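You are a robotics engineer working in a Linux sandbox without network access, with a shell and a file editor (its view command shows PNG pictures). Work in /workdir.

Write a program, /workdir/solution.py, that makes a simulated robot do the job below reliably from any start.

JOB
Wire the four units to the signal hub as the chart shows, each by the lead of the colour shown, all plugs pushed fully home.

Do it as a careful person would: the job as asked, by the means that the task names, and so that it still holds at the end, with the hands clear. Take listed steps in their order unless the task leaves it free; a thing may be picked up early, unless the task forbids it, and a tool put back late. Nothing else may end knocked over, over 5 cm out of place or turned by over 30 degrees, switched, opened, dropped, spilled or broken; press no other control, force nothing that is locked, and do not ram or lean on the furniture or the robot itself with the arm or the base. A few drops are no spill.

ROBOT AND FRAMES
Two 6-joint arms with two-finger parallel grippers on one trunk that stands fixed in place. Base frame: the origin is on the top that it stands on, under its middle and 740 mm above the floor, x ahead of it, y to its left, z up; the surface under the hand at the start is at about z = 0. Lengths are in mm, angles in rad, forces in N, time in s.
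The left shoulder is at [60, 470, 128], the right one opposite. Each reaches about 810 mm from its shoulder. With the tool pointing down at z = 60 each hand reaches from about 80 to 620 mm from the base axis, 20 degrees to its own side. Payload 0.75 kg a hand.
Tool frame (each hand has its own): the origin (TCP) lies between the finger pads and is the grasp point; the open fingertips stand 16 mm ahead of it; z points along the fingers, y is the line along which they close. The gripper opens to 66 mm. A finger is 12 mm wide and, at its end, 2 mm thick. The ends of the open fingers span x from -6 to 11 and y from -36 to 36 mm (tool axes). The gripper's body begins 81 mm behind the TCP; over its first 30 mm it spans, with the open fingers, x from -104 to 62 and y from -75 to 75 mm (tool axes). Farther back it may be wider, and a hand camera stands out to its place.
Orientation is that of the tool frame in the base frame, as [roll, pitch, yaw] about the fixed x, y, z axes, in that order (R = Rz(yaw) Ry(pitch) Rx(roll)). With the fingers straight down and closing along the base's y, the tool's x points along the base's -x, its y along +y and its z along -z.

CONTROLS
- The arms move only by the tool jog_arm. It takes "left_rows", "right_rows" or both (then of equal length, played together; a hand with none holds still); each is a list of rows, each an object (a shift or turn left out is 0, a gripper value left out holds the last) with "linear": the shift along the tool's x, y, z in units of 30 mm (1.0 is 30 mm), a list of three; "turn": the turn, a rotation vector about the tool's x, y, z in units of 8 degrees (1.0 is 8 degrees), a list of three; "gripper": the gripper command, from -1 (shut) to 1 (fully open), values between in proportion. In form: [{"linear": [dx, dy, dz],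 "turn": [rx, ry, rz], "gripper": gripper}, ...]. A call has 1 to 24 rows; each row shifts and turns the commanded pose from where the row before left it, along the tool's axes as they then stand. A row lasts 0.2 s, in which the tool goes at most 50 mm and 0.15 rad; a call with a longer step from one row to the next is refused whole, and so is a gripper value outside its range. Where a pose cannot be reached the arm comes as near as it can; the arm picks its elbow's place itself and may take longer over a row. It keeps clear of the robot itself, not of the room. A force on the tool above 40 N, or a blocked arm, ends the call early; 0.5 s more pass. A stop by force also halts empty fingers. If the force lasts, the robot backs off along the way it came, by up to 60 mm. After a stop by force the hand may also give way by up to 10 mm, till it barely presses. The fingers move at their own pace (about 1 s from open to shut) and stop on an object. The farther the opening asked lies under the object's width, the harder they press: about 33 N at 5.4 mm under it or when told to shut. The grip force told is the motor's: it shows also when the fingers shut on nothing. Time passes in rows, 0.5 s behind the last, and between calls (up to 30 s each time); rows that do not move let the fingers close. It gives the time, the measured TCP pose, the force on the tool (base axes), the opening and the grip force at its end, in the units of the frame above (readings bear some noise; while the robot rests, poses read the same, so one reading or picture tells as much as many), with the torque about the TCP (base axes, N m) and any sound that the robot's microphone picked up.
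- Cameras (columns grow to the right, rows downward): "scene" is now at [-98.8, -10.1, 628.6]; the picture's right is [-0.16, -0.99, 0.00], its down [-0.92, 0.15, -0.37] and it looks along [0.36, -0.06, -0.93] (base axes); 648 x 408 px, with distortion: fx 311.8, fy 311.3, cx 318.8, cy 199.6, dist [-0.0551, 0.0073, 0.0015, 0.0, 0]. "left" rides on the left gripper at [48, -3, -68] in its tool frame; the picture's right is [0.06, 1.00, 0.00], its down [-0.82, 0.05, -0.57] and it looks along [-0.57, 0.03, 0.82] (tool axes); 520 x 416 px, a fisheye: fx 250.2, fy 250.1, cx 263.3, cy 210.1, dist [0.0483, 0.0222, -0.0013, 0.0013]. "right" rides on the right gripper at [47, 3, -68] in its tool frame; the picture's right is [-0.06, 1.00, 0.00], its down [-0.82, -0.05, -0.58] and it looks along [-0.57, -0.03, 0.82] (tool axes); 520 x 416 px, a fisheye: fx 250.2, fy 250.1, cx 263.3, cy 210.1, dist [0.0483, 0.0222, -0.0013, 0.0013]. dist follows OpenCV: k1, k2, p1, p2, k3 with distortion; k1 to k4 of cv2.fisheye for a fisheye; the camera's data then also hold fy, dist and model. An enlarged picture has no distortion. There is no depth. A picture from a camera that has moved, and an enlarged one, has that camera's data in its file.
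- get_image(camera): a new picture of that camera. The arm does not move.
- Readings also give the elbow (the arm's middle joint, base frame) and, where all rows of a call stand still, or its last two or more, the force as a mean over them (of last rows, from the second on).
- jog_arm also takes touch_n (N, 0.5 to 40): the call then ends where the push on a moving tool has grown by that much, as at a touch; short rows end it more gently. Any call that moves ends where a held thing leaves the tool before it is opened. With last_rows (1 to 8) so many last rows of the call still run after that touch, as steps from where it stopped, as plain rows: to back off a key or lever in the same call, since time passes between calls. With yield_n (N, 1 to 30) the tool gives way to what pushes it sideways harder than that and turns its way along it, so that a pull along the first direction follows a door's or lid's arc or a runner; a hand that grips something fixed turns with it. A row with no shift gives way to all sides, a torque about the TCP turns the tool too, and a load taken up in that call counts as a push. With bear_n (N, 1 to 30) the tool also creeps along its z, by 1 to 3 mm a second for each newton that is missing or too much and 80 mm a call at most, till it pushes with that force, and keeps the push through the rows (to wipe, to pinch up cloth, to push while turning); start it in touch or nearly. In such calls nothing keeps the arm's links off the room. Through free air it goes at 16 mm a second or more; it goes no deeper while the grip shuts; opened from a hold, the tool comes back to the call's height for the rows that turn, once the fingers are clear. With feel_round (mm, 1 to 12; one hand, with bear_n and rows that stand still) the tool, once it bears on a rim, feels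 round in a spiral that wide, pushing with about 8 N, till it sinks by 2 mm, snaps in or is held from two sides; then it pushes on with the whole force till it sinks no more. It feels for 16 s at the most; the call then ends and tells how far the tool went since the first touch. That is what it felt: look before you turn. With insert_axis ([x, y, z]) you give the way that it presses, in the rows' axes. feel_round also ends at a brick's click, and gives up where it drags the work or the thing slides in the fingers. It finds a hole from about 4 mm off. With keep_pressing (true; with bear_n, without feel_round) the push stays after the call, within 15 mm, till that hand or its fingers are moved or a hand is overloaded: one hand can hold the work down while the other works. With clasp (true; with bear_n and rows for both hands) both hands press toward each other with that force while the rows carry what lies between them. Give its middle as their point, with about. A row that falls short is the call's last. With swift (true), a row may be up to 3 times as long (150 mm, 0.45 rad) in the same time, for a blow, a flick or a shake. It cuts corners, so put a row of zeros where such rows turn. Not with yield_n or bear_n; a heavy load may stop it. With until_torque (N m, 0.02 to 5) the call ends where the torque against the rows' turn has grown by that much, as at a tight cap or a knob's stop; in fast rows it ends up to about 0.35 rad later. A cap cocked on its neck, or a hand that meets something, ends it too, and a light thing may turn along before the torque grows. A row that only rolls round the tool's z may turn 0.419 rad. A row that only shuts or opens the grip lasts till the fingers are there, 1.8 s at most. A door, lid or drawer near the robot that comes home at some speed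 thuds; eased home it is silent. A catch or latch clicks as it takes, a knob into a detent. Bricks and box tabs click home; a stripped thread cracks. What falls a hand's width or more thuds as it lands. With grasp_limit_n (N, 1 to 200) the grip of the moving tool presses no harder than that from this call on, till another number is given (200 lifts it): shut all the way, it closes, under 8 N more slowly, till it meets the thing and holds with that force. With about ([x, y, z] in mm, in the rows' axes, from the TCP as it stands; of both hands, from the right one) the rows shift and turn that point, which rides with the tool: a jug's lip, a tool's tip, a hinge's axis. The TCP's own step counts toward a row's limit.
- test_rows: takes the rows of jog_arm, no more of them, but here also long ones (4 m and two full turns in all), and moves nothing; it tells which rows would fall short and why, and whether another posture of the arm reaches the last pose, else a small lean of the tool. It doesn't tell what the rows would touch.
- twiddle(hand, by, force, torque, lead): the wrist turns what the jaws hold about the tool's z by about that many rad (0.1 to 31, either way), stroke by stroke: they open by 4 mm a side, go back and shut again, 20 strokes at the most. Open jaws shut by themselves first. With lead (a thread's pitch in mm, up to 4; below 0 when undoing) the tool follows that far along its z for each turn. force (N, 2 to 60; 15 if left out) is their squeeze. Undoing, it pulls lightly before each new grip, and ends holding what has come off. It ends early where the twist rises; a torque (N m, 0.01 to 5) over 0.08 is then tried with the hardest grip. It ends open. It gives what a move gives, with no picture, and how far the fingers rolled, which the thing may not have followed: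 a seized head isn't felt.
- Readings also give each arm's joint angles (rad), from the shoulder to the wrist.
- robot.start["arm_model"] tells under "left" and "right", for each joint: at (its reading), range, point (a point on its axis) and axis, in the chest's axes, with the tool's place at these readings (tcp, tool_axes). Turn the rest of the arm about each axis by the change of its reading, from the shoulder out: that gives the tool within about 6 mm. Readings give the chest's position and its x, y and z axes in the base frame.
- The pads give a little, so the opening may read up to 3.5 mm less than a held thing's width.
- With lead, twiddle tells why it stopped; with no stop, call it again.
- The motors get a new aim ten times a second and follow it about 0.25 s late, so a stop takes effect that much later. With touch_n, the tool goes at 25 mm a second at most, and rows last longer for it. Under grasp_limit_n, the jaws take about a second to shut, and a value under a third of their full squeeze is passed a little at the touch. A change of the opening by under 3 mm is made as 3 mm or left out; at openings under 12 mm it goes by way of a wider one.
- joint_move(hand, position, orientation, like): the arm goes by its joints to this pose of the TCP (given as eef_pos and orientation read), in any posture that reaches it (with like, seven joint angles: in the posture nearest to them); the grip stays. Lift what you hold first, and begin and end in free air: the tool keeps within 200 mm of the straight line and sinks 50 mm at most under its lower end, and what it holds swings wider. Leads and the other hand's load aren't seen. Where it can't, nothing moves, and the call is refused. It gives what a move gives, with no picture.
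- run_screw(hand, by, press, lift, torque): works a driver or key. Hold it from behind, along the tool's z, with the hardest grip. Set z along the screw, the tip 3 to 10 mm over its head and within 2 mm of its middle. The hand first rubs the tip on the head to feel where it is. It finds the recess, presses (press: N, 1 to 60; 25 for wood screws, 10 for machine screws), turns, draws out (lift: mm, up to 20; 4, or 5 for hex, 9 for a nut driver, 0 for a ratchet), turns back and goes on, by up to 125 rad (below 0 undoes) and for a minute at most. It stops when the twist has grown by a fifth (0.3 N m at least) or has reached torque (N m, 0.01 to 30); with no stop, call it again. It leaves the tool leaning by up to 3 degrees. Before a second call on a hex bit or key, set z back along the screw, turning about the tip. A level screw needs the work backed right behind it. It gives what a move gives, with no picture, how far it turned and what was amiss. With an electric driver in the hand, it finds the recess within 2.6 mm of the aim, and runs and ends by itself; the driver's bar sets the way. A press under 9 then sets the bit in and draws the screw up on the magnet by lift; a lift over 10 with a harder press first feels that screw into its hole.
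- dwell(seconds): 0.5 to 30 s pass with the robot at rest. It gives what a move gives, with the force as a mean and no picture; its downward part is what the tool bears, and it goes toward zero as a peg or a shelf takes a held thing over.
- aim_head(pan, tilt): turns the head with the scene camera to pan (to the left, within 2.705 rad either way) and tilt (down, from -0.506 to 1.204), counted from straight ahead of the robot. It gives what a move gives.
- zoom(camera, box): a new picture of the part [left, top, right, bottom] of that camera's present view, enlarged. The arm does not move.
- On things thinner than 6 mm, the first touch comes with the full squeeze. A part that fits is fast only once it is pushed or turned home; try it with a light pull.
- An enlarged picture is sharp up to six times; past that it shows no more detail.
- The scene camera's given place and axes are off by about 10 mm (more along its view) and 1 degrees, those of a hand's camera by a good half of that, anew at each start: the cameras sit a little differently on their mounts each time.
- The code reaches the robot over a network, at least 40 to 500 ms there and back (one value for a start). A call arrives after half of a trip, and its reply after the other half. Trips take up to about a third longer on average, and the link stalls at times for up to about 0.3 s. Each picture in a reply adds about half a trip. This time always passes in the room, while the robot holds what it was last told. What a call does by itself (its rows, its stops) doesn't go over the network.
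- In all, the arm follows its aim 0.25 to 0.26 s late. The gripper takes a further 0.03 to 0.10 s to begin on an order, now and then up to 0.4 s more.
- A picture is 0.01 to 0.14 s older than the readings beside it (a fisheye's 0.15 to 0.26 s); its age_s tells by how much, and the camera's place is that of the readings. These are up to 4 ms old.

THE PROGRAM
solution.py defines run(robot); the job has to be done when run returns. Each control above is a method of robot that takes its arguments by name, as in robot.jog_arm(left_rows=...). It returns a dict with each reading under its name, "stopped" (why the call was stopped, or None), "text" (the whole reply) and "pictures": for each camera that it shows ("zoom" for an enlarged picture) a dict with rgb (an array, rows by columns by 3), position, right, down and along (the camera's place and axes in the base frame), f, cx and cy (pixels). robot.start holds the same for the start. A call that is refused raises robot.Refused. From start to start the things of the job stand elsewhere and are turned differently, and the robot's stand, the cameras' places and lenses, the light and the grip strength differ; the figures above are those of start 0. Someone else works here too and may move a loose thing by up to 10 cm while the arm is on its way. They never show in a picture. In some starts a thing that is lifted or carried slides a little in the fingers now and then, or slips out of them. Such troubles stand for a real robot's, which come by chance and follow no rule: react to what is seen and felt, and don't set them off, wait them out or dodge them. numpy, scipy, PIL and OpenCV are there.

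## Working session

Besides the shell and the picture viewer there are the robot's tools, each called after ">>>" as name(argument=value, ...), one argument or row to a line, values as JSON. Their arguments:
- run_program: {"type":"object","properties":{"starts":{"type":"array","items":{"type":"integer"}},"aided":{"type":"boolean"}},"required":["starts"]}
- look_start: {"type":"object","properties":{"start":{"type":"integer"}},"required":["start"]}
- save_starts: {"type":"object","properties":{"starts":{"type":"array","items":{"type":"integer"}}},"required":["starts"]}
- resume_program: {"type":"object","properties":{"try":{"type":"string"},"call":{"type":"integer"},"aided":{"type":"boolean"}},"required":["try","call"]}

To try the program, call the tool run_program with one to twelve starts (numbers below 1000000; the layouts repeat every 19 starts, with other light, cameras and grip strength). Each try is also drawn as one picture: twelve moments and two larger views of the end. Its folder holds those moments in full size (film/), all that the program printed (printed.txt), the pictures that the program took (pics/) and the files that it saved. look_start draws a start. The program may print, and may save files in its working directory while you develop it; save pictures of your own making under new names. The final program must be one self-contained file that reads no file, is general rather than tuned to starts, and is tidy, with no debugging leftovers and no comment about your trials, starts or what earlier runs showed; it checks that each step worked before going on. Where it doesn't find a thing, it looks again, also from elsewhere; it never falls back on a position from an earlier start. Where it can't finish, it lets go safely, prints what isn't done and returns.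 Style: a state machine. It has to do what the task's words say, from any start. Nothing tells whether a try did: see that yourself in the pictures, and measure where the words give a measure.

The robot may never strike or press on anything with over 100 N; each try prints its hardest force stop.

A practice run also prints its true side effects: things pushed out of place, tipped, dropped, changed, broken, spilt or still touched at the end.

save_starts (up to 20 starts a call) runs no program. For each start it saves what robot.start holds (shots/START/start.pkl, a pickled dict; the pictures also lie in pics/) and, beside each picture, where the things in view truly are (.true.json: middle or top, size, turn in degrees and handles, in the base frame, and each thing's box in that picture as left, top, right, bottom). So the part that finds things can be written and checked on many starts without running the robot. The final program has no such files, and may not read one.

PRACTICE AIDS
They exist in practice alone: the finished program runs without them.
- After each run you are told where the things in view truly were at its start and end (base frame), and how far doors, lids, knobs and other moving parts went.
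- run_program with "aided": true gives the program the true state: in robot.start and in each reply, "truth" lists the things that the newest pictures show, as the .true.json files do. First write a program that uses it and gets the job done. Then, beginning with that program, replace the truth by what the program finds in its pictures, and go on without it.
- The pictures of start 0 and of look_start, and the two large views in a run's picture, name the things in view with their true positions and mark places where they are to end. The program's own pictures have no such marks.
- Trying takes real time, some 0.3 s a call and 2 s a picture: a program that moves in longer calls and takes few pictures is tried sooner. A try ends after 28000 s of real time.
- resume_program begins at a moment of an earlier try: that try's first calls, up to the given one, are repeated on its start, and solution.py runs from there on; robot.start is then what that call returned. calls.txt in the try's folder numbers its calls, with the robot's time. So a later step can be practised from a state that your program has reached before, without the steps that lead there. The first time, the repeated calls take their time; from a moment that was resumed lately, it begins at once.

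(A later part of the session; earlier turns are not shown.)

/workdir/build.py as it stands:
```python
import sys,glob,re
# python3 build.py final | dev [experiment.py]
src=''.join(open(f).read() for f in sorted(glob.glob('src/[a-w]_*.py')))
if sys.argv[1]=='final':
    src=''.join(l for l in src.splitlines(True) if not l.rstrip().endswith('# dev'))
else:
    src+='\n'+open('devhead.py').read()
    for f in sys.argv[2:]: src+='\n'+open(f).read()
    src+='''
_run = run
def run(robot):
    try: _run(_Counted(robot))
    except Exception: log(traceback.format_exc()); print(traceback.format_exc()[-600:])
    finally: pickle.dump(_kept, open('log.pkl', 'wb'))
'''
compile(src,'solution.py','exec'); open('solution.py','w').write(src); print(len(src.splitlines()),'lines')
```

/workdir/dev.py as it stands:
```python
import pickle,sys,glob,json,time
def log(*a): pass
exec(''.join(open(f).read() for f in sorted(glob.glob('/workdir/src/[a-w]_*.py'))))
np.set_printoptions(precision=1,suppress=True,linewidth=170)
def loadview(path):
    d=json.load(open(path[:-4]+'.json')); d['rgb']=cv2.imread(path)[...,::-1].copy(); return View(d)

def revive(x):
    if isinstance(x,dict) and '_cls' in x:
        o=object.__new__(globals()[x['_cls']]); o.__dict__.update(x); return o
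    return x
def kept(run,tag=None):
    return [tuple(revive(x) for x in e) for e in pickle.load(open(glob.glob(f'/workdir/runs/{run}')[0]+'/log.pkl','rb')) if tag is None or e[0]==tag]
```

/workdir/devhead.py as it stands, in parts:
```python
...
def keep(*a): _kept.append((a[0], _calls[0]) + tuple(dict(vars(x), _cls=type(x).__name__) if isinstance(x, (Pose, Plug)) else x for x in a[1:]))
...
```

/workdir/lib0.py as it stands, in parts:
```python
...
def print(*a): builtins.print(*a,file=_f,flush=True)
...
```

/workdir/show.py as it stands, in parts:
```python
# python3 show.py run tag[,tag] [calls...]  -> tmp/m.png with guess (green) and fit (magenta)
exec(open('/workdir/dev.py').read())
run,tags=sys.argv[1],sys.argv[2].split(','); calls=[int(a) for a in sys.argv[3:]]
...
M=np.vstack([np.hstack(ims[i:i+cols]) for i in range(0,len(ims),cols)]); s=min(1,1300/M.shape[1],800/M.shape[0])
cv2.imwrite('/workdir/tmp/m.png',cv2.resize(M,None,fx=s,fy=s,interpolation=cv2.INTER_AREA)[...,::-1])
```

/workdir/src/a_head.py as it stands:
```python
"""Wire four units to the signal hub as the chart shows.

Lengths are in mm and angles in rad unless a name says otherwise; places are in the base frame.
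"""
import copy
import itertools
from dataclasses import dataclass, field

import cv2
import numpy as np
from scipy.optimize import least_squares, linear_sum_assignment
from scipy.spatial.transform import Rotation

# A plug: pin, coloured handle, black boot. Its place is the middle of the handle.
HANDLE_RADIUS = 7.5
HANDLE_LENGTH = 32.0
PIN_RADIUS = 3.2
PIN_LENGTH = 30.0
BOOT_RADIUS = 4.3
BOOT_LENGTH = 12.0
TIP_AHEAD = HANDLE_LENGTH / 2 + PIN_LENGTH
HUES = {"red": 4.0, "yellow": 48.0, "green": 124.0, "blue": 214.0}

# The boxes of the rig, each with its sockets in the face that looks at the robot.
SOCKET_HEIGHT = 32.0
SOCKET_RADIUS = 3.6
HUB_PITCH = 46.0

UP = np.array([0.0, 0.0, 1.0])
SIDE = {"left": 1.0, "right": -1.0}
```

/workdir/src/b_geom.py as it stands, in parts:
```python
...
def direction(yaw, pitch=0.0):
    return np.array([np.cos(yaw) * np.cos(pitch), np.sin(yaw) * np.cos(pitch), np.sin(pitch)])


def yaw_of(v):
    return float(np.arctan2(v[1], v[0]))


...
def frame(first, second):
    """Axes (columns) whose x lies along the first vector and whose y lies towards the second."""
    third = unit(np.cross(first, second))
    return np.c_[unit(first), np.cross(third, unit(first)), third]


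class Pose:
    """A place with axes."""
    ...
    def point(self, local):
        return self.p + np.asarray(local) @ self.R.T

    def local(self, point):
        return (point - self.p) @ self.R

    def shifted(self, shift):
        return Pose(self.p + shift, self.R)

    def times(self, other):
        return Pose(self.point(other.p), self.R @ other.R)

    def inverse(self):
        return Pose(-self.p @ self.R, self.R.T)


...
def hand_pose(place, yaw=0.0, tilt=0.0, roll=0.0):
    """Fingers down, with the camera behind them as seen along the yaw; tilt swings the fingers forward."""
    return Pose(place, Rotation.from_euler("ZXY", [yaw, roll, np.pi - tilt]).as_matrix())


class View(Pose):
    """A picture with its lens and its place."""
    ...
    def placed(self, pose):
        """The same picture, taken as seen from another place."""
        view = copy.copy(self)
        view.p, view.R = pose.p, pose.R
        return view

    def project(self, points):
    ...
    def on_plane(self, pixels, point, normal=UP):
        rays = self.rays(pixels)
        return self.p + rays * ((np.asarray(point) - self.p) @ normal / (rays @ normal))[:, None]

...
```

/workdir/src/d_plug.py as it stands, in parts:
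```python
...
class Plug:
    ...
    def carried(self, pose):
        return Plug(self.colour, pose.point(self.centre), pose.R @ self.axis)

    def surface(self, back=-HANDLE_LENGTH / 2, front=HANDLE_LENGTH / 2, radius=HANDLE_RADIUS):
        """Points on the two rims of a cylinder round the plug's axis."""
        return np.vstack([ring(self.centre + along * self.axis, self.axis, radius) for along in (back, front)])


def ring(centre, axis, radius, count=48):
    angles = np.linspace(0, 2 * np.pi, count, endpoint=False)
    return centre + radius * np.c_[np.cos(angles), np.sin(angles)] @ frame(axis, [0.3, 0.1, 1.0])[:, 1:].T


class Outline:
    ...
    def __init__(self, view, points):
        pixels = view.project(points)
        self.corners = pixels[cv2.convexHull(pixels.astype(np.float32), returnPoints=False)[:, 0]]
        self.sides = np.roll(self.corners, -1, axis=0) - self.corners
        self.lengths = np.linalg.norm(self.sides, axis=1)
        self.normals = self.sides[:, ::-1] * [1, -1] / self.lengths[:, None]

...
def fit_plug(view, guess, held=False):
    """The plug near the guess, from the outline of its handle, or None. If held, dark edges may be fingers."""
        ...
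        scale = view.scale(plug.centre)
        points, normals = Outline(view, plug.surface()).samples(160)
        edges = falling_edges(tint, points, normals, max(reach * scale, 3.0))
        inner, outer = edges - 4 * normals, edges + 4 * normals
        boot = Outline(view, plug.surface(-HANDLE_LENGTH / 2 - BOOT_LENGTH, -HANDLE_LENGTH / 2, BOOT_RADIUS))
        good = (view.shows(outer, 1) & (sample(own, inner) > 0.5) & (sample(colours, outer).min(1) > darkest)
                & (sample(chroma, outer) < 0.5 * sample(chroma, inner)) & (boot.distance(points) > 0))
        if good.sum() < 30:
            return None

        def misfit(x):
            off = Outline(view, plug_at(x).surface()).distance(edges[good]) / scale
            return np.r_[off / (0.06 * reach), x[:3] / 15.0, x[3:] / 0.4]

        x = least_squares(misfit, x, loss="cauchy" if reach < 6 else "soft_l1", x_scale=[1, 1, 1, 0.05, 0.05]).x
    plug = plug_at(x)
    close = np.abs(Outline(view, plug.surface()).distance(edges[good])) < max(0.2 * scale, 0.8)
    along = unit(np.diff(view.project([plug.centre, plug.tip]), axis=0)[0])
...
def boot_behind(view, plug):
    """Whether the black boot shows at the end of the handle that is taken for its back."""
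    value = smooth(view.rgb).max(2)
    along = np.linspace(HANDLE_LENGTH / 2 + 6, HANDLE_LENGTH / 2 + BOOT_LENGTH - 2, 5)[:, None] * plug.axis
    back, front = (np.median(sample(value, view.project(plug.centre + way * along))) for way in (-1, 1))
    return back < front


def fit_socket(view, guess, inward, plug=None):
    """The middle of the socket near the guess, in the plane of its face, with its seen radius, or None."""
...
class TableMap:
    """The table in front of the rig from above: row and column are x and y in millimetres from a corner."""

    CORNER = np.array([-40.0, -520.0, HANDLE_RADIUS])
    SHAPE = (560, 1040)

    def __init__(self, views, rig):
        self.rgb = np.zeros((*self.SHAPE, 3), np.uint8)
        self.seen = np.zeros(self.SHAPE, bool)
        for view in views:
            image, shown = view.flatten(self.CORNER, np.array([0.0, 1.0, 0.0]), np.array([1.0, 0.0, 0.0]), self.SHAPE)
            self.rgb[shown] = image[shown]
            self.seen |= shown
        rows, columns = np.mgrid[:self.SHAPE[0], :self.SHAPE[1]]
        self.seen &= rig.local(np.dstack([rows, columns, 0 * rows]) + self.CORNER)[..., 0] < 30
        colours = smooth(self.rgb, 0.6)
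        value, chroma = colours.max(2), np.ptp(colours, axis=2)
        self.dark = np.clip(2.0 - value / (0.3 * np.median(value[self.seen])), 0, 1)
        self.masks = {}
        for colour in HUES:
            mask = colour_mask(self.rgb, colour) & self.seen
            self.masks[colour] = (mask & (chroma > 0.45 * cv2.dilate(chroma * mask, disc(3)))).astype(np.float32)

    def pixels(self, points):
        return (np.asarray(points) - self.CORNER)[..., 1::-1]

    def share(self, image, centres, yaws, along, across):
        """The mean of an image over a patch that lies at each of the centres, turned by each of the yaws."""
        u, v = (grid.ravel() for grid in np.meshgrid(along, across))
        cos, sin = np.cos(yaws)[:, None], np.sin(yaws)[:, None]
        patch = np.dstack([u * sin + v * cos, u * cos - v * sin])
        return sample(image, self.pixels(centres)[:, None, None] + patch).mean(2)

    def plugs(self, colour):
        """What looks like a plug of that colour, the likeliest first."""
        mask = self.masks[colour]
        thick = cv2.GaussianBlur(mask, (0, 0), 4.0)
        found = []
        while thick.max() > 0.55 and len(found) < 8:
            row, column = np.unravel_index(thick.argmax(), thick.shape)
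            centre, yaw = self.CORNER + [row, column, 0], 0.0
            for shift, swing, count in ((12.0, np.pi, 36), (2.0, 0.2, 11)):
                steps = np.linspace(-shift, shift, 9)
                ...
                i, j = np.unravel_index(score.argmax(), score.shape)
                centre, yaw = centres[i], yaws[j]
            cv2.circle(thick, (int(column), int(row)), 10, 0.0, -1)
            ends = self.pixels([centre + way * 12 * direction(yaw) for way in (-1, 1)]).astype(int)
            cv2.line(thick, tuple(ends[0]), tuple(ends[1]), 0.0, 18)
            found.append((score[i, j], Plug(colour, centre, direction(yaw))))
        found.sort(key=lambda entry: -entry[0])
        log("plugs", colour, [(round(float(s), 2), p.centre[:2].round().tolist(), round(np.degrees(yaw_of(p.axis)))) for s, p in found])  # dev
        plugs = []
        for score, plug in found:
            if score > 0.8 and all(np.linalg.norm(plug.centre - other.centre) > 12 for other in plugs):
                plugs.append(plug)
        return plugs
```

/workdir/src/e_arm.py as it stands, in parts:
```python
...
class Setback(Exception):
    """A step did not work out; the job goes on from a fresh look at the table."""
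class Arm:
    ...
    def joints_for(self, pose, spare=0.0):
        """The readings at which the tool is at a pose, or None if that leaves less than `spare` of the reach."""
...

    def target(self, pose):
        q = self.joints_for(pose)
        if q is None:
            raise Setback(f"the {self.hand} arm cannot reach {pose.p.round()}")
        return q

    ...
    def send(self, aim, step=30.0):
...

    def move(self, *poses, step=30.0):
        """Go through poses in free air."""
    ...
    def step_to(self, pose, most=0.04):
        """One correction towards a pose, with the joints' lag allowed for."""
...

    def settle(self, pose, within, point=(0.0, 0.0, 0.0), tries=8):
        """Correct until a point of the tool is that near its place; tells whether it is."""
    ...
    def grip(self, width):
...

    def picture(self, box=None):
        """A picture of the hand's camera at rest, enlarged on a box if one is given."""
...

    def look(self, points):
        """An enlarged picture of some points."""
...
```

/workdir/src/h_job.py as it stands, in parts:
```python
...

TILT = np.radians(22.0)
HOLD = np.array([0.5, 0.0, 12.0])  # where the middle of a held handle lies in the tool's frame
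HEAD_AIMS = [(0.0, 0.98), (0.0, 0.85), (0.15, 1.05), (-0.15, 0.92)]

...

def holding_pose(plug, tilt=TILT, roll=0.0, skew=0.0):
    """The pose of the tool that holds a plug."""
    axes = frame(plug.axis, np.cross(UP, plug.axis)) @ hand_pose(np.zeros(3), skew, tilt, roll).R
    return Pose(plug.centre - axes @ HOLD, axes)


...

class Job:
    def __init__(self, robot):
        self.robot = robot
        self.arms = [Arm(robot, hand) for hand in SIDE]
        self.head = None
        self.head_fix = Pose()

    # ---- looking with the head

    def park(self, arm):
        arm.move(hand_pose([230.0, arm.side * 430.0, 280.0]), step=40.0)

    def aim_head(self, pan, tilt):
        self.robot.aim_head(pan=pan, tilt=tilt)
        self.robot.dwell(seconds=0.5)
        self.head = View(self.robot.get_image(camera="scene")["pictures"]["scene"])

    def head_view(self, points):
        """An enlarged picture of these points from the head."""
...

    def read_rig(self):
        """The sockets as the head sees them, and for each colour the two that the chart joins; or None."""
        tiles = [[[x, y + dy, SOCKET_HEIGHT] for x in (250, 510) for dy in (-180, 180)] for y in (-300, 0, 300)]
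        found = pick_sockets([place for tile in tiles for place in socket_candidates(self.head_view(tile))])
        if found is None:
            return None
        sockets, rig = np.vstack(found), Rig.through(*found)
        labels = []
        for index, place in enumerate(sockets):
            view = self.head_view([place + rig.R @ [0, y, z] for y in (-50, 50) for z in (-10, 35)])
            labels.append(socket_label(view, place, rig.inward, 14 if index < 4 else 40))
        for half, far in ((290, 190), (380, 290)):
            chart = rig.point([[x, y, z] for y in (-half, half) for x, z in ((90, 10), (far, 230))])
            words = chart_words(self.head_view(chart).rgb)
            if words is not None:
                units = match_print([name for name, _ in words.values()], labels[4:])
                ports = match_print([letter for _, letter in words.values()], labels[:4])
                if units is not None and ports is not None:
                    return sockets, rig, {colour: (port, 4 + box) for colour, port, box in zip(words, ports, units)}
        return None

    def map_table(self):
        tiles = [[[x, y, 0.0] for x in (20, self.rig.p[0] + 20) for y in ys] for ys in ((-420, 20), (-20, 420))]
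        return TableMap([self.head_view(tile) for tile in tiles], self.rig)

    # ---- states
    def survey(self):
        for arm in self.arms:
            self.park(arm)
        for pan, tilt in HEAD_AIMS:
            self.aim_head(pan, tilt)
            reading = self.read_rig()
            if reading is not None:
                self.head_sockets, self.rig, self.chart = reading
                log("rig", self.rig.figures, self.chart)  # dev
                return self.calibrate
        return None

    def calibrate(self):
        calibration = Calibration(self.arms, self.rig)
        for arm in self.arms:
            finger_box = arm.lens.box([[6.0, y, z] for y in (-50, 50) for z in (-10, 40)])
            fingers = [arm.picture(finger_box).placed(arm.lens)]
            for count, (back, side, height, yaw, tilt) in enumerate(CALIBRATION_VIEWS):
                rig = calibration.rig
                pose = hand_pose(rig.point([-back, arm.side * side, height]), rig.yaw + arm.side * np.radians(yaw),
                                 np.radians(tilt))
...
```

View /workdir/runs/016_start2/film.png

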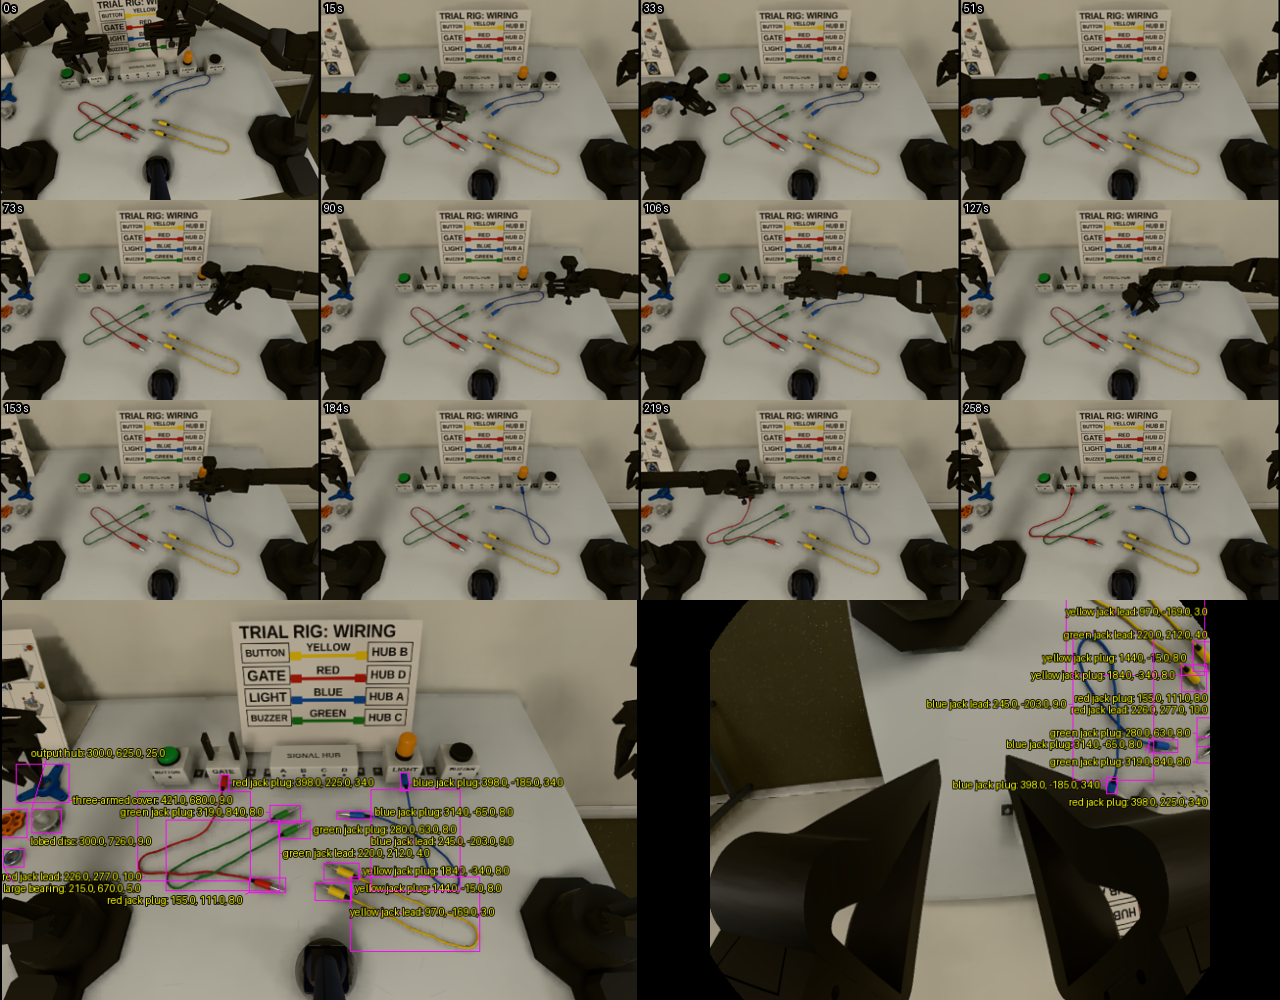

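```bash
cd /workdir; sed -i 's/^SOCKET_HEIGHT = 32.0/SOCKET_HEIGHT = 34.0/; s/^SOCKET_RADIUS = 3.6/SOCKET_RADIUS = 3.75/' src/a_head.py
python3 - <<'E'
s=open('src/d_plug.py').read()
s=s.replace('''    """The table in front of the rig from above: row and column are x and y in millimetres from a corner."""

    CORNER = np.array([-40.0, -520.0, HANDLE_RADIUS])
    SHAPE = (560, 1040)

    def __init__(self, views, rig):
''','''    """What lies at one height in front of the rig, from above: row and column are x and y in mm from a corner."""

    SHAPE = (560, 1040)

    def __init__(self, views, rig, height):
        self.corner = np.array([-40.0, -520.0, height])
''').replace("self.CORNER","self.corner")
s+='''
    def depth_in(self, socket, inward, colour):
        """How deep the pin of a plug of that colour is in a socket, or None if no such plug shows there."""
        depths = np.arange(4.0, PIN_LENGTH + 4.0)
        centres, yaws = socket + (depths[:, None] - TIP_AHEAD) * inward, np.array([yaw_of(inward)])
        handle = self.share(self.masks[colour], centres, yaws, np.linspace(-16, 16, 17), [-5, -2, 2, 5])[:, 0]
        ends = self.share(self.masks[colour], centres, yaws, [-23, -21, 21, 23], [-5, -2, 2, 5])[:, 0]
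        score = handle - 0.3 * ends
        return float(depths[score > score.max() - 0.02].mean()) if handle.max() > 0.55 else None

    def clutter(self, plugs, ignored=None):
        """Where cables and these plugs lie, without one plug and the start of its cable."""
        things = np.max(list(self.masks.values()), axis=0)
        for plug in plugs:
            ends = self.pixels([plug.centre - 28 * plug.axis, plug.tip]).round().astype(int)
            cv2.line(things, tuple(ends[0]), tuple(ends[1]), 1.0, 8)
        if ignored is not None:
            body = self.pixels(ignored.surface(-30.0, TIP_AHEAD + 2, HANDLE_RADIUS + 2.5)).round().astype(np.int32)
            cv2.fillConvexPoly(things, cv2.convexHull(body), 0.0)
        return things
'''
open('src/d_plug.py','w').write(s)

s=open('src/h_job.py').read()
cal=s[s.index("    def calibrate(self):"):]
s=s[:s.index("    def calibrate(self):")]
i=s.index("def holding_pose"); j=s.index("class Job:")
s=s[:i]+s[j:]
s=s.replace('''TILT = np.radians(22.0)
HOLD = np.array([0.5, 0.0, 12.0])  # where the middle of a held handle lies in the tool's frame
''','')
s=s.replace('''        self.head_fix = Pose()
''','''        self.head_fix = Pose()
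        self.rig = None
        self.wanted = {}  # socket -> colour
        self.home = set()
        self.entered = set()
        self.task = None
        self.rounds = 0
        self.failures = Counter()
''')
s=s.replace('''        return TableMap([self.head_view(tile) for tile in tiles], self.rig)
''','''        views = [self.head_view(tile) for tile in tiles]
        return TableMap(views, self.rig, HANDLE_RADIUS), TableMap(views, self.rig, SOCKET_HEIGHT)
''').replace('''    def map_table(self):
''','''    def map_table(self):
        """Maps at the height of lying plugs and of seated ones."""
''')
s=s.replace("{colour: (port, 4 + box) for colour, port, box in zip(words, ports, units)}","dict(zip([*map(int, ports), *(4 + int(u) for u in units)], 2 * list(words)))")
s=s.replace("for each colour the two that the chart joins","the colour that the chart asks for in each")
s=s.replace("self.head_sockets, self.rig, self.chart = reading","self.head_sockets, self.rig, self.wanted = reading").replace("self.rig.figures, self.chart","self.rig.figures, self.wanted")
cal=cal.replace("        return None\n","        return self.choose\n")
open('src/h_job.py','w').write(s+cal)
s=open('src/a_head.py').read()
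s=s.replace("from dataclasses import dataclass, field","from collections import Counter\nfrom dataclasses import dataclass")
open('src/a_head.py','w').write(s)
E
cat > src/g_plan.py <<'E'


# ---------------------------------------------------------------- planning

TILT = 22.0
HOLD = np.array([0.0, 0.0, 12.0])  # where the middle of a held handle lies in the tool's frame
REACH_SPARE = 22.0


@dataclass(frozen=True)
class Grasp:
    """How the hand meets a plug: angles in degrees, and how far ahead of the handle's middle the fingers close."""
    tilt: float = TILT
    roll: float = 0.0
    skew: float = 0.0
    ahead: float = 0.0

    @property
    def opening(self):
        return 25.0 + 0.3 * abs(self.skew)

    @property
    def awkwardness(self):
        return abs(self.tilt - TILT) / 12 + abs(self.roll) / 14 + abs(self.skew) / 18 + abs(self.ahead) / 10

    def pose(self, plug):
        lean = hand_pose(np.zeros(3), *np.radians([self.skew, self.tilt, self.roll]))
        axes = frame(plug.axis, np.cross(UP, plug.axis)) @ lean.R
        return Pose(plug.centre + self.ahead * plug.axis - axes @ (HOLD + [0.0, 0.0, abs(self.roll) / 8]), axes)

    def held(self, colour):
        """Where the plug should lie in the tool's frame once the fingers have shut on it."""
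        axis = direction(np.pi, np.radians(self.tilt))
        return Plug(colour, HOLD - self.ahead * axis, axis)


GRASPS = sorted((Grasp(*way) for way in itertools.product((TILT, 32.0, 12.0), (0.0, 13.0, -13.0),
                                                          (0.0, 15.0, -15.0, 30.0, -30.0), (0.0, -7.0, 5.0))),
                key=lambda grasp: grasp.awkwardness)


@dataclass
class Task:
    """A plug to take to a socket or, where the arm cannot reach that, to a spot for the other arm."""
    arm: Arm
    plug: Plug
    grasp: Grasp = Grasp()
    socket: int = None
    spot: Plug = None
    held: Plug = None


def pose_putting(held, tip, axis):
    """The pose of the tool at which a held plug has its tip at a place and points along an axis."""
    axes = frame(axis, np.cross(UP, axis)) @ frame(held.axis, [0.0, 1.0, 0.0]).T
    return Pose(tip - axes @ held.tip, axes)


def gripper_points(opening):
    """Points on the fingers, the rail, the camera with its bracket, and the wrist, in the tool's frame."""
    points = []
    for z in np.linspace(16, -69, 9):
        x, y = np.interp(-z, [-16, 59], [6, 28]), opening / 2 + np.interp(-z, [-16, 34, 69], [2, 24, 27])
        points += itertools.product((-x, 0, x), (-y, y), [z])
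    points += itertools.product((-35, 0, 30), np.linspace(-76, 76, 9), (-69, -106))
    points += itertools.product([62], (-16, 16), (-59, -85))
    points += itertools.product((-65, -110), (-28, 0, 28), (-88, -138))
    points += itertools.product((-40, 0, 40), (-40, 0, 40), (-150, -200, -240))
    return np.array(points, float)


class Planner:
    """Picks the next plug, the hand and grasp for it, and where it goes."""

    def __init__(self, arms, rig, table, plugs, filled):
        self.arms, self.rig, self.table, self.plugs = arms, rig, table, plugs
        boxes = [([0, -102, 0], [75, 102, 66])]
        for y in rig.spread[4:]:
            boxes += [([0, y - 42, 0], [70, y + 42, 66]), ([10, y - 38, 0], [70, y + 38, 135])]
        boxes += [([-55, rig.spread[socket] - 9, 0], [0, rig.spread[socket] + 9, 43]) for socket in filled]
        pole = rig.local(np.zeros(3))
        boxes += [(pole - [50, 50, 0], pole + [48, 50, 45]), (pole - [120, 30, 0], pole + [30, 30, 700])]
        for arm in arms:
            foot = rig.local(arm.pivots[0] * [1, 1, 0])
            boxes.append((foot - [95, 95, 0], foot + [95, 95, 190]))
        self.low, self.high = np.array(boxes, float).transpose(1, 0, 2)

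    def clearance(self, pose, opening):
        points = self.rig.local(pose.point(gripper_points(opening)))[:, None]
        return np.linalg.norm(np.maximum(np.maximum(self.low - points, points - self.high), 0), axis=2).min()

    def fits(self, arm, plug, grasp, spare=5.0):
        pose = grasp.pose(plug)
        return self.clearance(pose, grasp.opening) > 6.0 and all(
            arm.joints_for(pose.shifted(height * UP), spare) is not None for height in (0.0, 70.0))

    def reaches(self, arm, socket):
        seated = Plug("", self.rig.sockets[socket] - HANDLE_LENGTH / 2 * self.rig.inward, self.rig.inward)
        return arm.joints_for(Grasp().pose(seated), REACH_SPARE) is not None

    def best_grasp(self, arm, plug, failures):
        """The cost of the best grasp of a plug with an arm, and that grasp; or None."""
        things = self.table.clutter(self.plugs, plug)
        options = []
        for grasp in GRASPS:
            beside = np.linspace(10, grasp.opening / 2 + 6, 5)
            crowd = self.table.share(things, [plug.centre + grasp.ahead * plug.axis],
                                     np.array([yaw_of(plug.axis) + np.radians(grasp.skew)]),
                                     np.linspace(-9, 9, 10), np.r_[beside, -beside]).item()
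            options.append((grasp.awkwardness + 12 * crowd + 1.5 * failures[plug.colour, arm.hand, grasp], grasp))
        options.sort(key=lambda option: option[0])
        return next((option for option in options if self.fits(arm, plug, option[1])), None)

    def free_spot(self, plug, side, arms):
        """A clear place to lay a plug where all these arms can take it, pointing to that side if may be; or None."""
        things = self.table.clutter([other for other in self.plugs if other is not plug], plug)
        things -= 0.6 * self.table.masks[plug.colour] * things
        options = []
        for back, y, yaw in itertools.product(range(90, 330, 15), range(-150, 151, 15), (0, 20, 40, 60, 80)):
            spot = Plug(plug.colour, self.rig.point([-back, y, HANDLE_RADIUS]), direction(side * np.radians(yaw)))
            if spot.centre[0] > 110 and abs(spot.centre[1] - 70 * spot.axis[1]) < 85:
                centres, yaws = [spot.centre], np.array([yaw_of(spot.axis)])
                under = self.table.share(things, centres, yaws, np.arange(-30, 48, 3), np.arange(-21, 22, 3)).item()
                around = self.table.share(things, centres, yaws, np.arange(-60, 70, 4), np.arange(-48, 49, 4)).item()
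                options.append((40 * under + 20 * around + abs(yaw - 50) / 80 + abs(back - 140) / 200, spot))
        options.sort(key=lambda option: option[0])
        return next((spot for _, spot in options if self.clearance(Grasp().pose(spot), 25.0) > 25.0
                     and all(self.fits(arm, spot, Grasp(), 25.0) for arm in arms)), None)

    def next_task(self, open_sockets, begun, failures):
        """The task to do next, given the open sockets by colour; or None."""
        options = []
        for plug, arm in itertools.product(self.plugs, self.arms):
            if arm.side * plug.centre[1] < -200:
                continue
            option = self.best_grasp(arm, plug, failures)
            if option is None:
                continue
            cost, grasp = option
            socket = next((socket for socket in open_sockets[plug.colour] if self.reaches(arm, socket)), None)
            cost += (-self.rig.local(plug.centre)[0] / 50 - 3.0 * (plug.colour == begun) + 3.0 * (socket is None)
                     + failures[plug.colour])
            log("  option", plug.colour, plug.centre[:2], arm.hand, grasp, socket, cost)  # dev
            options.append((cost, Task(arm, plug, grasp, socket)))
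        for _, task in sorted(options, key=lambda option: option[0]):
            if task.socket is None:
                task.spot = self.free_spot(task.plug, -task.arm.side, self.arms)
            if task.socket is not None or task.spot is not None:
                return task
        return None
E
cat > src/i_steps.py <<'E'

    def choose(self):
        """Look at the table and decide what to do next."""
        self.rounds += 1
        table, strip = self.map_table()
        keep("map", table.rgb)  # dev
        depths = {socket: strip.depth_in(self.rig.sockets[socket], self.rig.inward, self.wanted[socket])
                  for socket in self.entered}
        log("ROUND", self.rounds, "home", sorted(self.home), depths)  # dev
        self.entered = {socket for socket, depth in depths.items() if depth is not None}
        self.home = {socket for socket in self.home & self.entered if depths[socket] > PIN_LENGTH - 6}
        if len(self.home) == len(self.wanted) or self.rounds > MOST_ROUNDS:
            return None

        open_sockets = {colour: [socket for socket in sorted(self.wanted) if self.wanted[socket] == colour
                                 and socket not in self.entered] for colour in HUES}
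        seats = [table.on_map(self.head, self.rig.sockets[socket] + (depths[socket] - TIP_AHEAD) * self.rig.inward)
                 for socket in self.entered]
        plugs = [plug for colour in HUES for plug in table.plugs(colour, seats)[:len(open_sockets[colour])]]
        self.planner = Planner(self.arms, self.rig, table, plugs, self.entered)
        for socket in self.entered - self.home:
            arm = min(self.arms, key=lambda arm: -arm.side * self.rig.sockets[socket][1])
            centre = self.rig.sockets[socket] + (depths[socket] - TIP_AHEAD) * self.rig.inward
            self.task = Task(arm, Plug(self.wanted[socket], centre, self.rig.inward), socket=socket)
            return self.press
        self.task = self.planner.next_task(open_sockets, self.task and self.task.plug.colour, self.failures)
        if self.task is None:
            return None
        log("TASK", self.task.arm.hand, self.task.plug, self.task.grasp, self.task.socket, self.task.spot)  # dev
        return self.pick

    def see_lying(self, arm, guess):
        """Where a plug that is not held really is."""
        view = arm.look(guess.surface(-40.0, TIP_AHEAD, 18.0))
        keep("lying", view, guess)  # dev
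        plug = fit_plug(view, guess)
        if plug is None or not boot_behind(view, plug):
            raise Setback(f"the {guess.colour} plug is not where it was seen")
        log("lying", plug.centre, np.degrees(yaw_of(plug.axis)), np.degrees(plug.axis[2]), "moved", plug.centre - guess.centre)  # dev
        return plug

    def see_held(self, also=np.zeros((0, 3))):
        """Measure anew how the plug lies in the fingers; gives the picture."""
        arm, task = self.task.arm, self.task
        if not 11.0 < arm.width < 17.0:
            raise Setback(f"the fingers are {arm.width} mm apart, not on a handle")
        view = arm.look(np.vstack([task.held.carried(arm.pose).surface(-28.0, TIP_AHEAD + 4, 13.0), also]))
        keep("held", view, task.held.carried(arm.pose))  # dev
        plug = fit_plug(view, task.held.carried(arm.pose), held=True)
        if plug is None:
            raise Setback("the held plug cannot be made out")
        task.held = plug.carried(arm.pose.inverse())
        log("held", task.held.centre, task.held.tip, np.degrees(np.arcsin(task.held.axis[2])))  # dev
        return view

    def pick(self):
        arm, grasp, plug = self.task.arm, self.task.grasp, self.task.plug
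        arm.grip(grasp.opening)
        hover = grasp.pose(plug).shifted(45 * UP - 12 * plug.axis)
        arm.move(hover.shifted(arm.headroom(hover, 110.0) * UP), hover)
        plug = self.see_lying(arm, plug)
        arm.settle(grasp.pose(plug).shifted(20 * UP), 2.0, tries=4)
        plug = self.see_lying(arm, plug)
        pose = grasp.pose(plug)
        arm.settle(pose.shifted(9 * UP), 1.5, tries=5)
        arm.settle(pose, [2.0, 2.0, 1.0], tries=4)
        arm.grip(0.0)
        log("grip", arm.width, arm.reply[arm.hand + "_grasp_force"])  # dev
        self.task.held = grasp.held(plug.colour)
        if not 11.0 < arm.width < 17.0:
            raise Setback(f"the fingers are {arm.width} mm apart, not on a handle")
        arm.move(pose.shifted(60 * UP), step=20.0)
        self.see_held()
        return self.lay_down if self.task.socket is None else self.insert

    def carry(self, *poses):
        """Take the held plug out to the open strip between the pole and the rig, then through the poses."""
        arm = self.task.arm
        place = self.rig.local(arm.pose.p)[0]
        shift = np.clip(place, 140.0 - self.rig.p[0], -110.0) - place
        arm.move(*([arm.pose.shifted(shift * self.rig.inward)] if abs(shift) > 10 else []), *poses, step=20.0)

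    def lay_down(self):
        arm, spot = self.task.arm, self.task.spot
        pose = pose_putting(self.task.held, spot.tip, spot.axis)
        self.carry(pose.shifted(60 * UP))
        self.see_held()
        pose = pose_putting(self.task.held, spot.tip, spot.axis)
        arm.settle(pose.shifted(15 * UP), 3.0, tries=3)
        arm.settle(pose.shifted(0.5 * UP), [4.0, 4.0, 1.5], tries=3)
        return self.withdraw

    def insert(self):
        arm, task, inward = self.task.arm, self.task, self.rig.inward
        socket = self.rig.sockets[task.socket]

        def at(depth, height=0.0):
            return pose_putting(task.held, socket + depth * inward + height * UP, inward)

        def depth():
            return (arm.pose.point(task.held.tip) - socket) @ inward

        self.carry(at(-65.0, 40.0))
        self.see_held()
        arm.move(at(-28.0, 25.0), at(-22.0, 6.0), step=15.0)
        for attempt in range(4):
            for gap, within in ((15.0, 1.5), (6.0, 1.2))[attempt > 0:]:
                arm.settle(at(-gap), within, task.held.tip, tries=5)
                view = self.see_held(ring(socket, inward, 9.0))
                keep("socket", view, socket, inward, task.held.carried(arm.pose))  # dev
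                found = fit_socket(view, socket, inward, task.held.carried(arm.pose))
                log("socket moved", found and ((found[0] - socket) @ self.rig.R, found[1]))  # dev
                if found is not None:
                    socket = found[0]
            arm.settle(at(-2.5), [1.5, 0.7, 0.7], task.held.tip)
            for step in (0.5, 3.5, 6.5, 9.5):
                if depth() > step - 7.5:
                    arm.step_to(at(step), 0.03)
                    log("step", step, (arm.pose.point(task.held.tip) - socket) @ self.rig.R, arm.force)  # dev
            if depth() > 5.0:
                self.entered.add(task.socket)
                if self.push(at, depth):
                    self.home.add(task.socket)
                return self.withdraw
        raise Setback("the pin does not find the socket")

    def push(self, at, depth):
        """Push the plug on with growing force until it snaps home; tells whether it did."""
        arm = self.task.arm
        lead, force, snapped = np.clip(arm.aim - arm.q, -0.012, 0.012), 4.0, False
        while not snapped and force <= MOST_PUSH and depth() < PIN_LENGTH + 8:
            before = depth()
            give = arm.give(force * self.rig.inward, arm.pose.point(HOLD))
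            moved = arm.send(arm.target(at(before + 4.0)) + lead + give, 4.0)
            snapped = "snap" in arm.reply["text"]
            log("push", force, depth(), arm.force, np.linalg.norm(arm.force), (arm.pose.p - at(depth()).p) @ self.rig.R)  # dev
            if not moved:
                break
            if depth() < before + 2.0:
                force += np.clip(38.0 - np.linalg.norm(arm.force), 1.0, 4.0)
        arm.send(arm.q + lead / 2, 8.0)
        return snapped

    def press(self):
        """Push a plug that is part way in home, from behind its handle."""
        arm, task, inward = self.task.arm, self.task, self.rig.inward
        grasp, socket = Grasp(ahead=-25.5), self.rig.sockets[task.socket]
        arm.grip(grasp.opening)
        hover = grasp.pose(task.plug).shifted(35 * UP)
        arm.move(hover.shifted(arm.headroom(hover, 80.0) * UP - 60 * inward), hover)
        plug = self.see_lying(arm, task.plug)
        pose = grasp.pose(plug)
        arm.settle(pose.shifted(15 * UP - 2 * inward), 1.5, tries=4)
        arm.settle(pose, 1.2, tries=5)
        arm.grip(0.0)
        log("boot", arm.width)  # dev
        pose = arm.pose
        start = (plug.tip - socket) @ inward

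        def depth():
            return start + (arm.pose.p - pose.p) @ inward

        if self.push(lambda deep: pose.shifted((deep - start) * inward), depth) or depth() > PIN_LENGTH - 2:
            self.home.add(task.socket)
        return self.withdraw

    def withdraw(self):
        """Let go, rise, and clear the head's view."""
        arm = self.task.arm
        arm.grip(26.0)
        clear = arm.pose.shifted(50 * UP - 8 * self.rig.inward)
        place = self.rig.local(clear.p)[0]
        away = clear.shifted((np.clip(place, 140.0 - self.rig.p[0], -90.0) - place) * self.rig.inward)
        arm.move(clear, away.shifted(arm.headroom(away, 70.0) * UP), step=20.0)
        self.park(arm)
        return self.choose

    def recover(self):
        task = self.task
        self.failures[task.plug.colour] += 1
        self.failures[task.plug.colour, task.arm.hand, task.grasp] += 1
        return self.withdraw


def run(robot):
    job = Job(robot)
    state = job.survey
    while state is not None:
        try:
            log("STATE", state.__name__)  # dev
            state = state()
        except Setback as setback:
            print(f"Setback: {setback}.")
            log("SETBACK", setback)  # dev
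            state = job.recover
    missing = [f"{job.wanted[socket]} ({'hub' if socket < 4 else 'unit'} end)" for socket in job.wanted
               if socket not in job.home]
    print("Not done: " + ", ".join(missing) if missing else "All plugs are home.")
E
python3 - <<'E'
s=open('/workdir/src/d_plug.py').read()
s=s.replace('''    def share(self''','''    def on_map(self, view, point):
        """Where a point at another height appears."""
        return view.on_plane(view.project(point), self.corner)[0]

    def share(self''')
s=s.replace('''    def plugs(self, colour):
        """What looks like a plug of that colour, the likeliest first."""''','''    def plugs(self, colour, known):
        """What looks like a plug of that colour away from the known places, the likeliest first."""''')
s=s.replace('''        plugs = []
        for score, plug in found:
            if score > 0.8 and all(np.linalg.norm(plug.centre - other.centre) > 12 for other in plugs):
''','''        plugs = []
        for score, plug in found:
            taken = [*known, *(other.centre for other in plugs)]
            if score > 0.8 and all(np.linalg.norm(plug.centre - place) > 12 for place in taken):
''')
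open('/workdir/src/d_plug.py','w').write(s)
s=open('/workdir/src/e_arm.py').read()
s=s.replace('''    def target(self, pose):''','''    def headroom(self, pose, most):
        """How far, up to `most`, the tool can rise from a pose."""
        return next((rise for rise in np.linspace(most, 0, 6) if self.joints_for(pose.shifted(rise * UP)) is not None), 0)

    def target(self, pose):''')
open('/workdir/src/e_arm.py','w').write(s)
s=open('/workdir/src/h_job.py').read()
s=s.replace("HEAD_AIMS =","MOST_ROUNDS = 24\nMOST_PUSH = 34.0\nHEAD_AIMS =")
s=s.replace("self.head = View(self.robot","self.head = View(self.robot")
open('/workdir/src/h_job.py','w').write(s)
s=open('/workdir/src/i_steps.py').read()
s=s.replace("table.on_map(self.head, ","table.on_map(self.head.placed(self.head.times(self.head_fix)), ")
open('/workdir/src/i_steps.py','w').write(s)
E
cat > maps.py <<'E'
# python3 maps.py run [rounds...] -> montage of table maps
exec(open('/workdir/dev.py').read())
ms=kept(sys.argv[1],'map'); sel=[int(a) for a in sys.argv[2:]] or range(1,len(ms)+1); ims=[]
for k in sel:
    m=ms[k-1 if k>0 else k]; im=np.ascontiguousarray(np.clip(m[2][::-1,::-1][40:540,110:930]*1.3,0,255).astype(np.uint8)); cv2.putText(im,f'{k} [{m[1]}]',(5,490),0,1.2,(255,0,255),2); ims.append(im)
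cols=1 if len(ims)==1 else 2 if len(ims)<=4 else 3 if len(ims)<=12 else 4
while len(ims)%cols: ims.append(0*ims[0])
M=np.vstack([np.hstack(ims[i:i+cols]) for i in range(0,len(ims),cols)]); s=min(1,1300/M.shape[1])
cv2.imwrite('/workdir/tmp/m.png',cv2.resize(M,None,fx=s,fy=s,interpolation=cv2.INTER_AREA)[...,::-1])
E
cat > summ.py <<'E'
# python3 summ.py runprefix -> one short account per start
import sys,glob,re
for d in sorted(glob.glob(f'/workdir/runs/{sys.argv[1]}_start*'),key=lambda d:int(d.split('start')[1])):
    out=[]; top=0; miss=0
    for l in open(d+'/out.txt'):
        m=re.match(r'\[(\d+)\] (.*)',l)
        if not m: 
            if 'Error' in l: out.append('CRASH '+l.strip())
            continue
        c,t=m.groups()
        if t.startswith('TASK'):
            g=re.search(r"TASK (\w)\w+ Plug\(colour='(\w+)'.*Grasp\(tilt=(.*?), roll=(.*?), skew=(.*?), ahead=(.*?)\) (\w+)",t)
            v=[float(x) for x in g.groups()[2:6]]; out.append(f"| {g[1].upper()}{g[2][:3]}>{g[7][0]}"+('' if v==[22,0,0,0] else '(%d,%d,%d,%d)'%tuple(v))); top=0; miss=0
        elif t.startswith('push'): top=max(top,float(re.search(r'\] ([\d.]+) \[',t)[1]))
        elif t.startswith('step 0.5'):
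            miss+=1
            if miss>1: out.append('retry')
        elif 'REPLY' in t:
            if 'snap' in t and 'REPLY None' in t: out.append('snap')
            else: out.append(f'<{c}:{t.strip()[6:90]}>')
        elif t.startswith('SETBACK'): out.append(f'<<{c}:{t[8:60]}>>')
        elif t.startswith('STATE press'): out.append('| PRESS'); top=0
        elif t.startswith('STATE withdraw') and top: out.append('%d'%top); top=0
    last=open(d+'/printed.txt').read().strip().split('\n')[-1] if glob.glob(d+'/printed.txt') else ''
    print(d.split('_')[-1],last[:100],'\n   ',' '.join(out))
E
python3 build.py dev
```

```text
1361 lines
```

>>> run_program(
  starts=[2,4],
)

```text
start 2: the program ran to its end; ended at 851 s after 651 calls; force stops 0; side effects: none; picture: runs/017_start2/film.png
truly, at the start (base frame, mm): yellow jack lead middle [97.0, -169.0, 3.0]; yellow jack plug middle [144.0, -15.0, 8.0], turned -14.0 degrees; yellow jack plug middle [184.0, -34.0, 8.0], turned -19.0 degrees; red jack lead middle [242.0, 214.0, 5.0]; red jack plug middle [139.0, 96.0, 7.0], turned -28.0 degrees; red jack plug middle [172.0, 65.0, 7.0], turned -33.0 degrees; blue jack lead middle [361.0, -180.0, 3.0]; blue jack plug middle [283.0, -49.0, 8.0], turned -146.0 degrees; blue jack plug middle [318.0, -23.0, 8.0], turned 176.0 degrees; green jack lead middle [219.0, 211.0, 4.0]; green jack plug middle [280.0, 63.0, 7.0], turned 29.0 degrees; green jack plug middle [320.0, 85.0, 7.0], turned 31.0 degrees; wiring chart middle [600.0, -11.0, 133.0], turned -91.0 degrees
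truly, at the end (base frame, mm): yellow jack lead middle [310.0, 231.0, 26.0]; yellow jack plug middle [398.0, 43.0, 34.0], turned 91.0 degrees; yellow jack plug middle [398.0, 355.0, 34.0], turned 91.0 degrees; red jack lead middle [258.0, 107.0, 19.0]; red jack plug middle [398.0, -49.0, 34.0], turned -91.0 degrees; red jack plug middle [398.0, 225.0, 34.0], turned 91.0 degrees; blue jack lead middle [279.0, -50.0, 16.0]; blue jack plug middle [398.0, -185.0, 34.0], turned 89.0 degrees; blue jack plug middle [398.0, 89.0, 34.0], turned 91.0 degrees; green jack lead middle [334.0, 233.0, 18.0]; green jack plug middle [311.0, 78.0, 8.0], turned -8.0 degrees; green jack plug middle [330.0, 75.0, 8.0], turned 2.0 degrees; output hub middle [300.0, 625.0, 25.0], turned -90.0 degrees; large bearing middle [215.0, 670.0, 5.0], turned 180.0 degrees; lobed disc middle [300.0, 726.0, 9.0], turned -73.0 degrees; three-armed cover middle [421.0, 680.0, 9.0], turned -90.0 degrees
Setback: the held plug cannot be made out.
Setback: the green plug is not where it was seen.
Setback: the held plug cannot be made out.
Setback: the green plug is not where it was seen.
Setback: the green plug is not where it was seen.
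Setback: the green plug is not where it was seen.
Setback: the green plug is not where it was seen.
Setback: the green plug is not where it was seen.
Setback: the green plug is not where it was seen.
Setback: the green plug is not where it was seen.
Setback: the green plug is not where it was seen.
Setback: the green plug is not where it was seen.
Setback: the green plug is not where it was seen.
Setback: the green plug is not where it was seen.
Setback: the green plug is not where it was seen.
Not done: green (hub end), green (unit end)

start 4: the program ran to its end; ended at 1241 s after 1064 calls; force stops 4, the hardest at 40 N; side effects: none; picture: runs/017_start4/film.png
truly, at the start (base frame, mm): yellow jack lead middle [217.0, -237.0, 3.0]; yellow jack plug middle [178.0, -81.0, 8.0], turned 17.0 degrees; yellow jack plug middle [221.0, -76.0, 8.0], turned 12.0 degrees; red jack lead middle [201.0, 268.0, 3.0]; red jack plug middle [145.0, 116.0, 8.0], turned 164.0 degrees; red jack plug middle [188.0, 107.0, 8.0], turned -8.0 degrees; blue jack lead middle [346.0, -210.0, 3.0]; blue jack plug middle [278.0, -68.0, 8.0], turned -158.0 degrees; blue jack plug middle [318.0, -50.0, 8.0], turned -166.0 degrees; green jack lead middle [311.0, 272.0, 3.0]; green jack plug middle [297.0, 112.0, 8.0], turned 171.0 degrees; green jack plug middle [342.0, 114.0, 8.0], turned 6.0 degrees; wiring chart middle [596.0, 15.0, 133.0], turned -89.0 degrees
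truly, at the end (base frame, mm): yellow jack lead middle [203.0, -7.0, 9.0]; yellow jack plug middle [398.0, 43.0, 34.0], turned -94.0 degrees; yellow jack plug middle [286.0, -150.0, 8.0], turned 74.0 degrees; red jack lead middle [254.0, 87.0, 15.0]; red jack plug middle [398.0, -49.0, 34.0], turned -91.0 degrees; red jack plug middle [394.0, 225.0, 34.0], turned -91.0 degrees; blue jack lead middle [274.0, -63.0, 18.0]; blue jack plug middle [398.0, -185.0, 34.0], turned 76.0 degrees; blue jack plug middle [398.0, 89.0, 34.0], turned -89.0 degrees; green jack lead middle [288.0, -150.0, 21.0]; green jack plug middle [398.0, -3.0, 34.0], turned -91.0 degrees; green jack plug middle [398.0, -315.0, 34.0], turned 90.0 degrees; output hub middle [300.0, 625.0, 25.0], turned -90.0 degrees; large bearing middle [215.0, 670.0, 5.0], turned 180.0 degrees; lobed disc middle [300.0, 726.0, 9.0], turned -73.0 degrees; three-armed cover middle [421.0, 680.0, 9.0], turned -90.0 degrees
Setback: the right arm was held up on its way.
Setback: the pin does not find the socket.
Setback: the green plug is not where it was seen.
Setback: the yellow plug is not where it was seen.
Setback: the yellow plug is not where it was seen.
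Setback: the yellow plug is not where it was seen.
Setback: the yellow plug is not where it was seen.
Not done: yellow (unit end)
```

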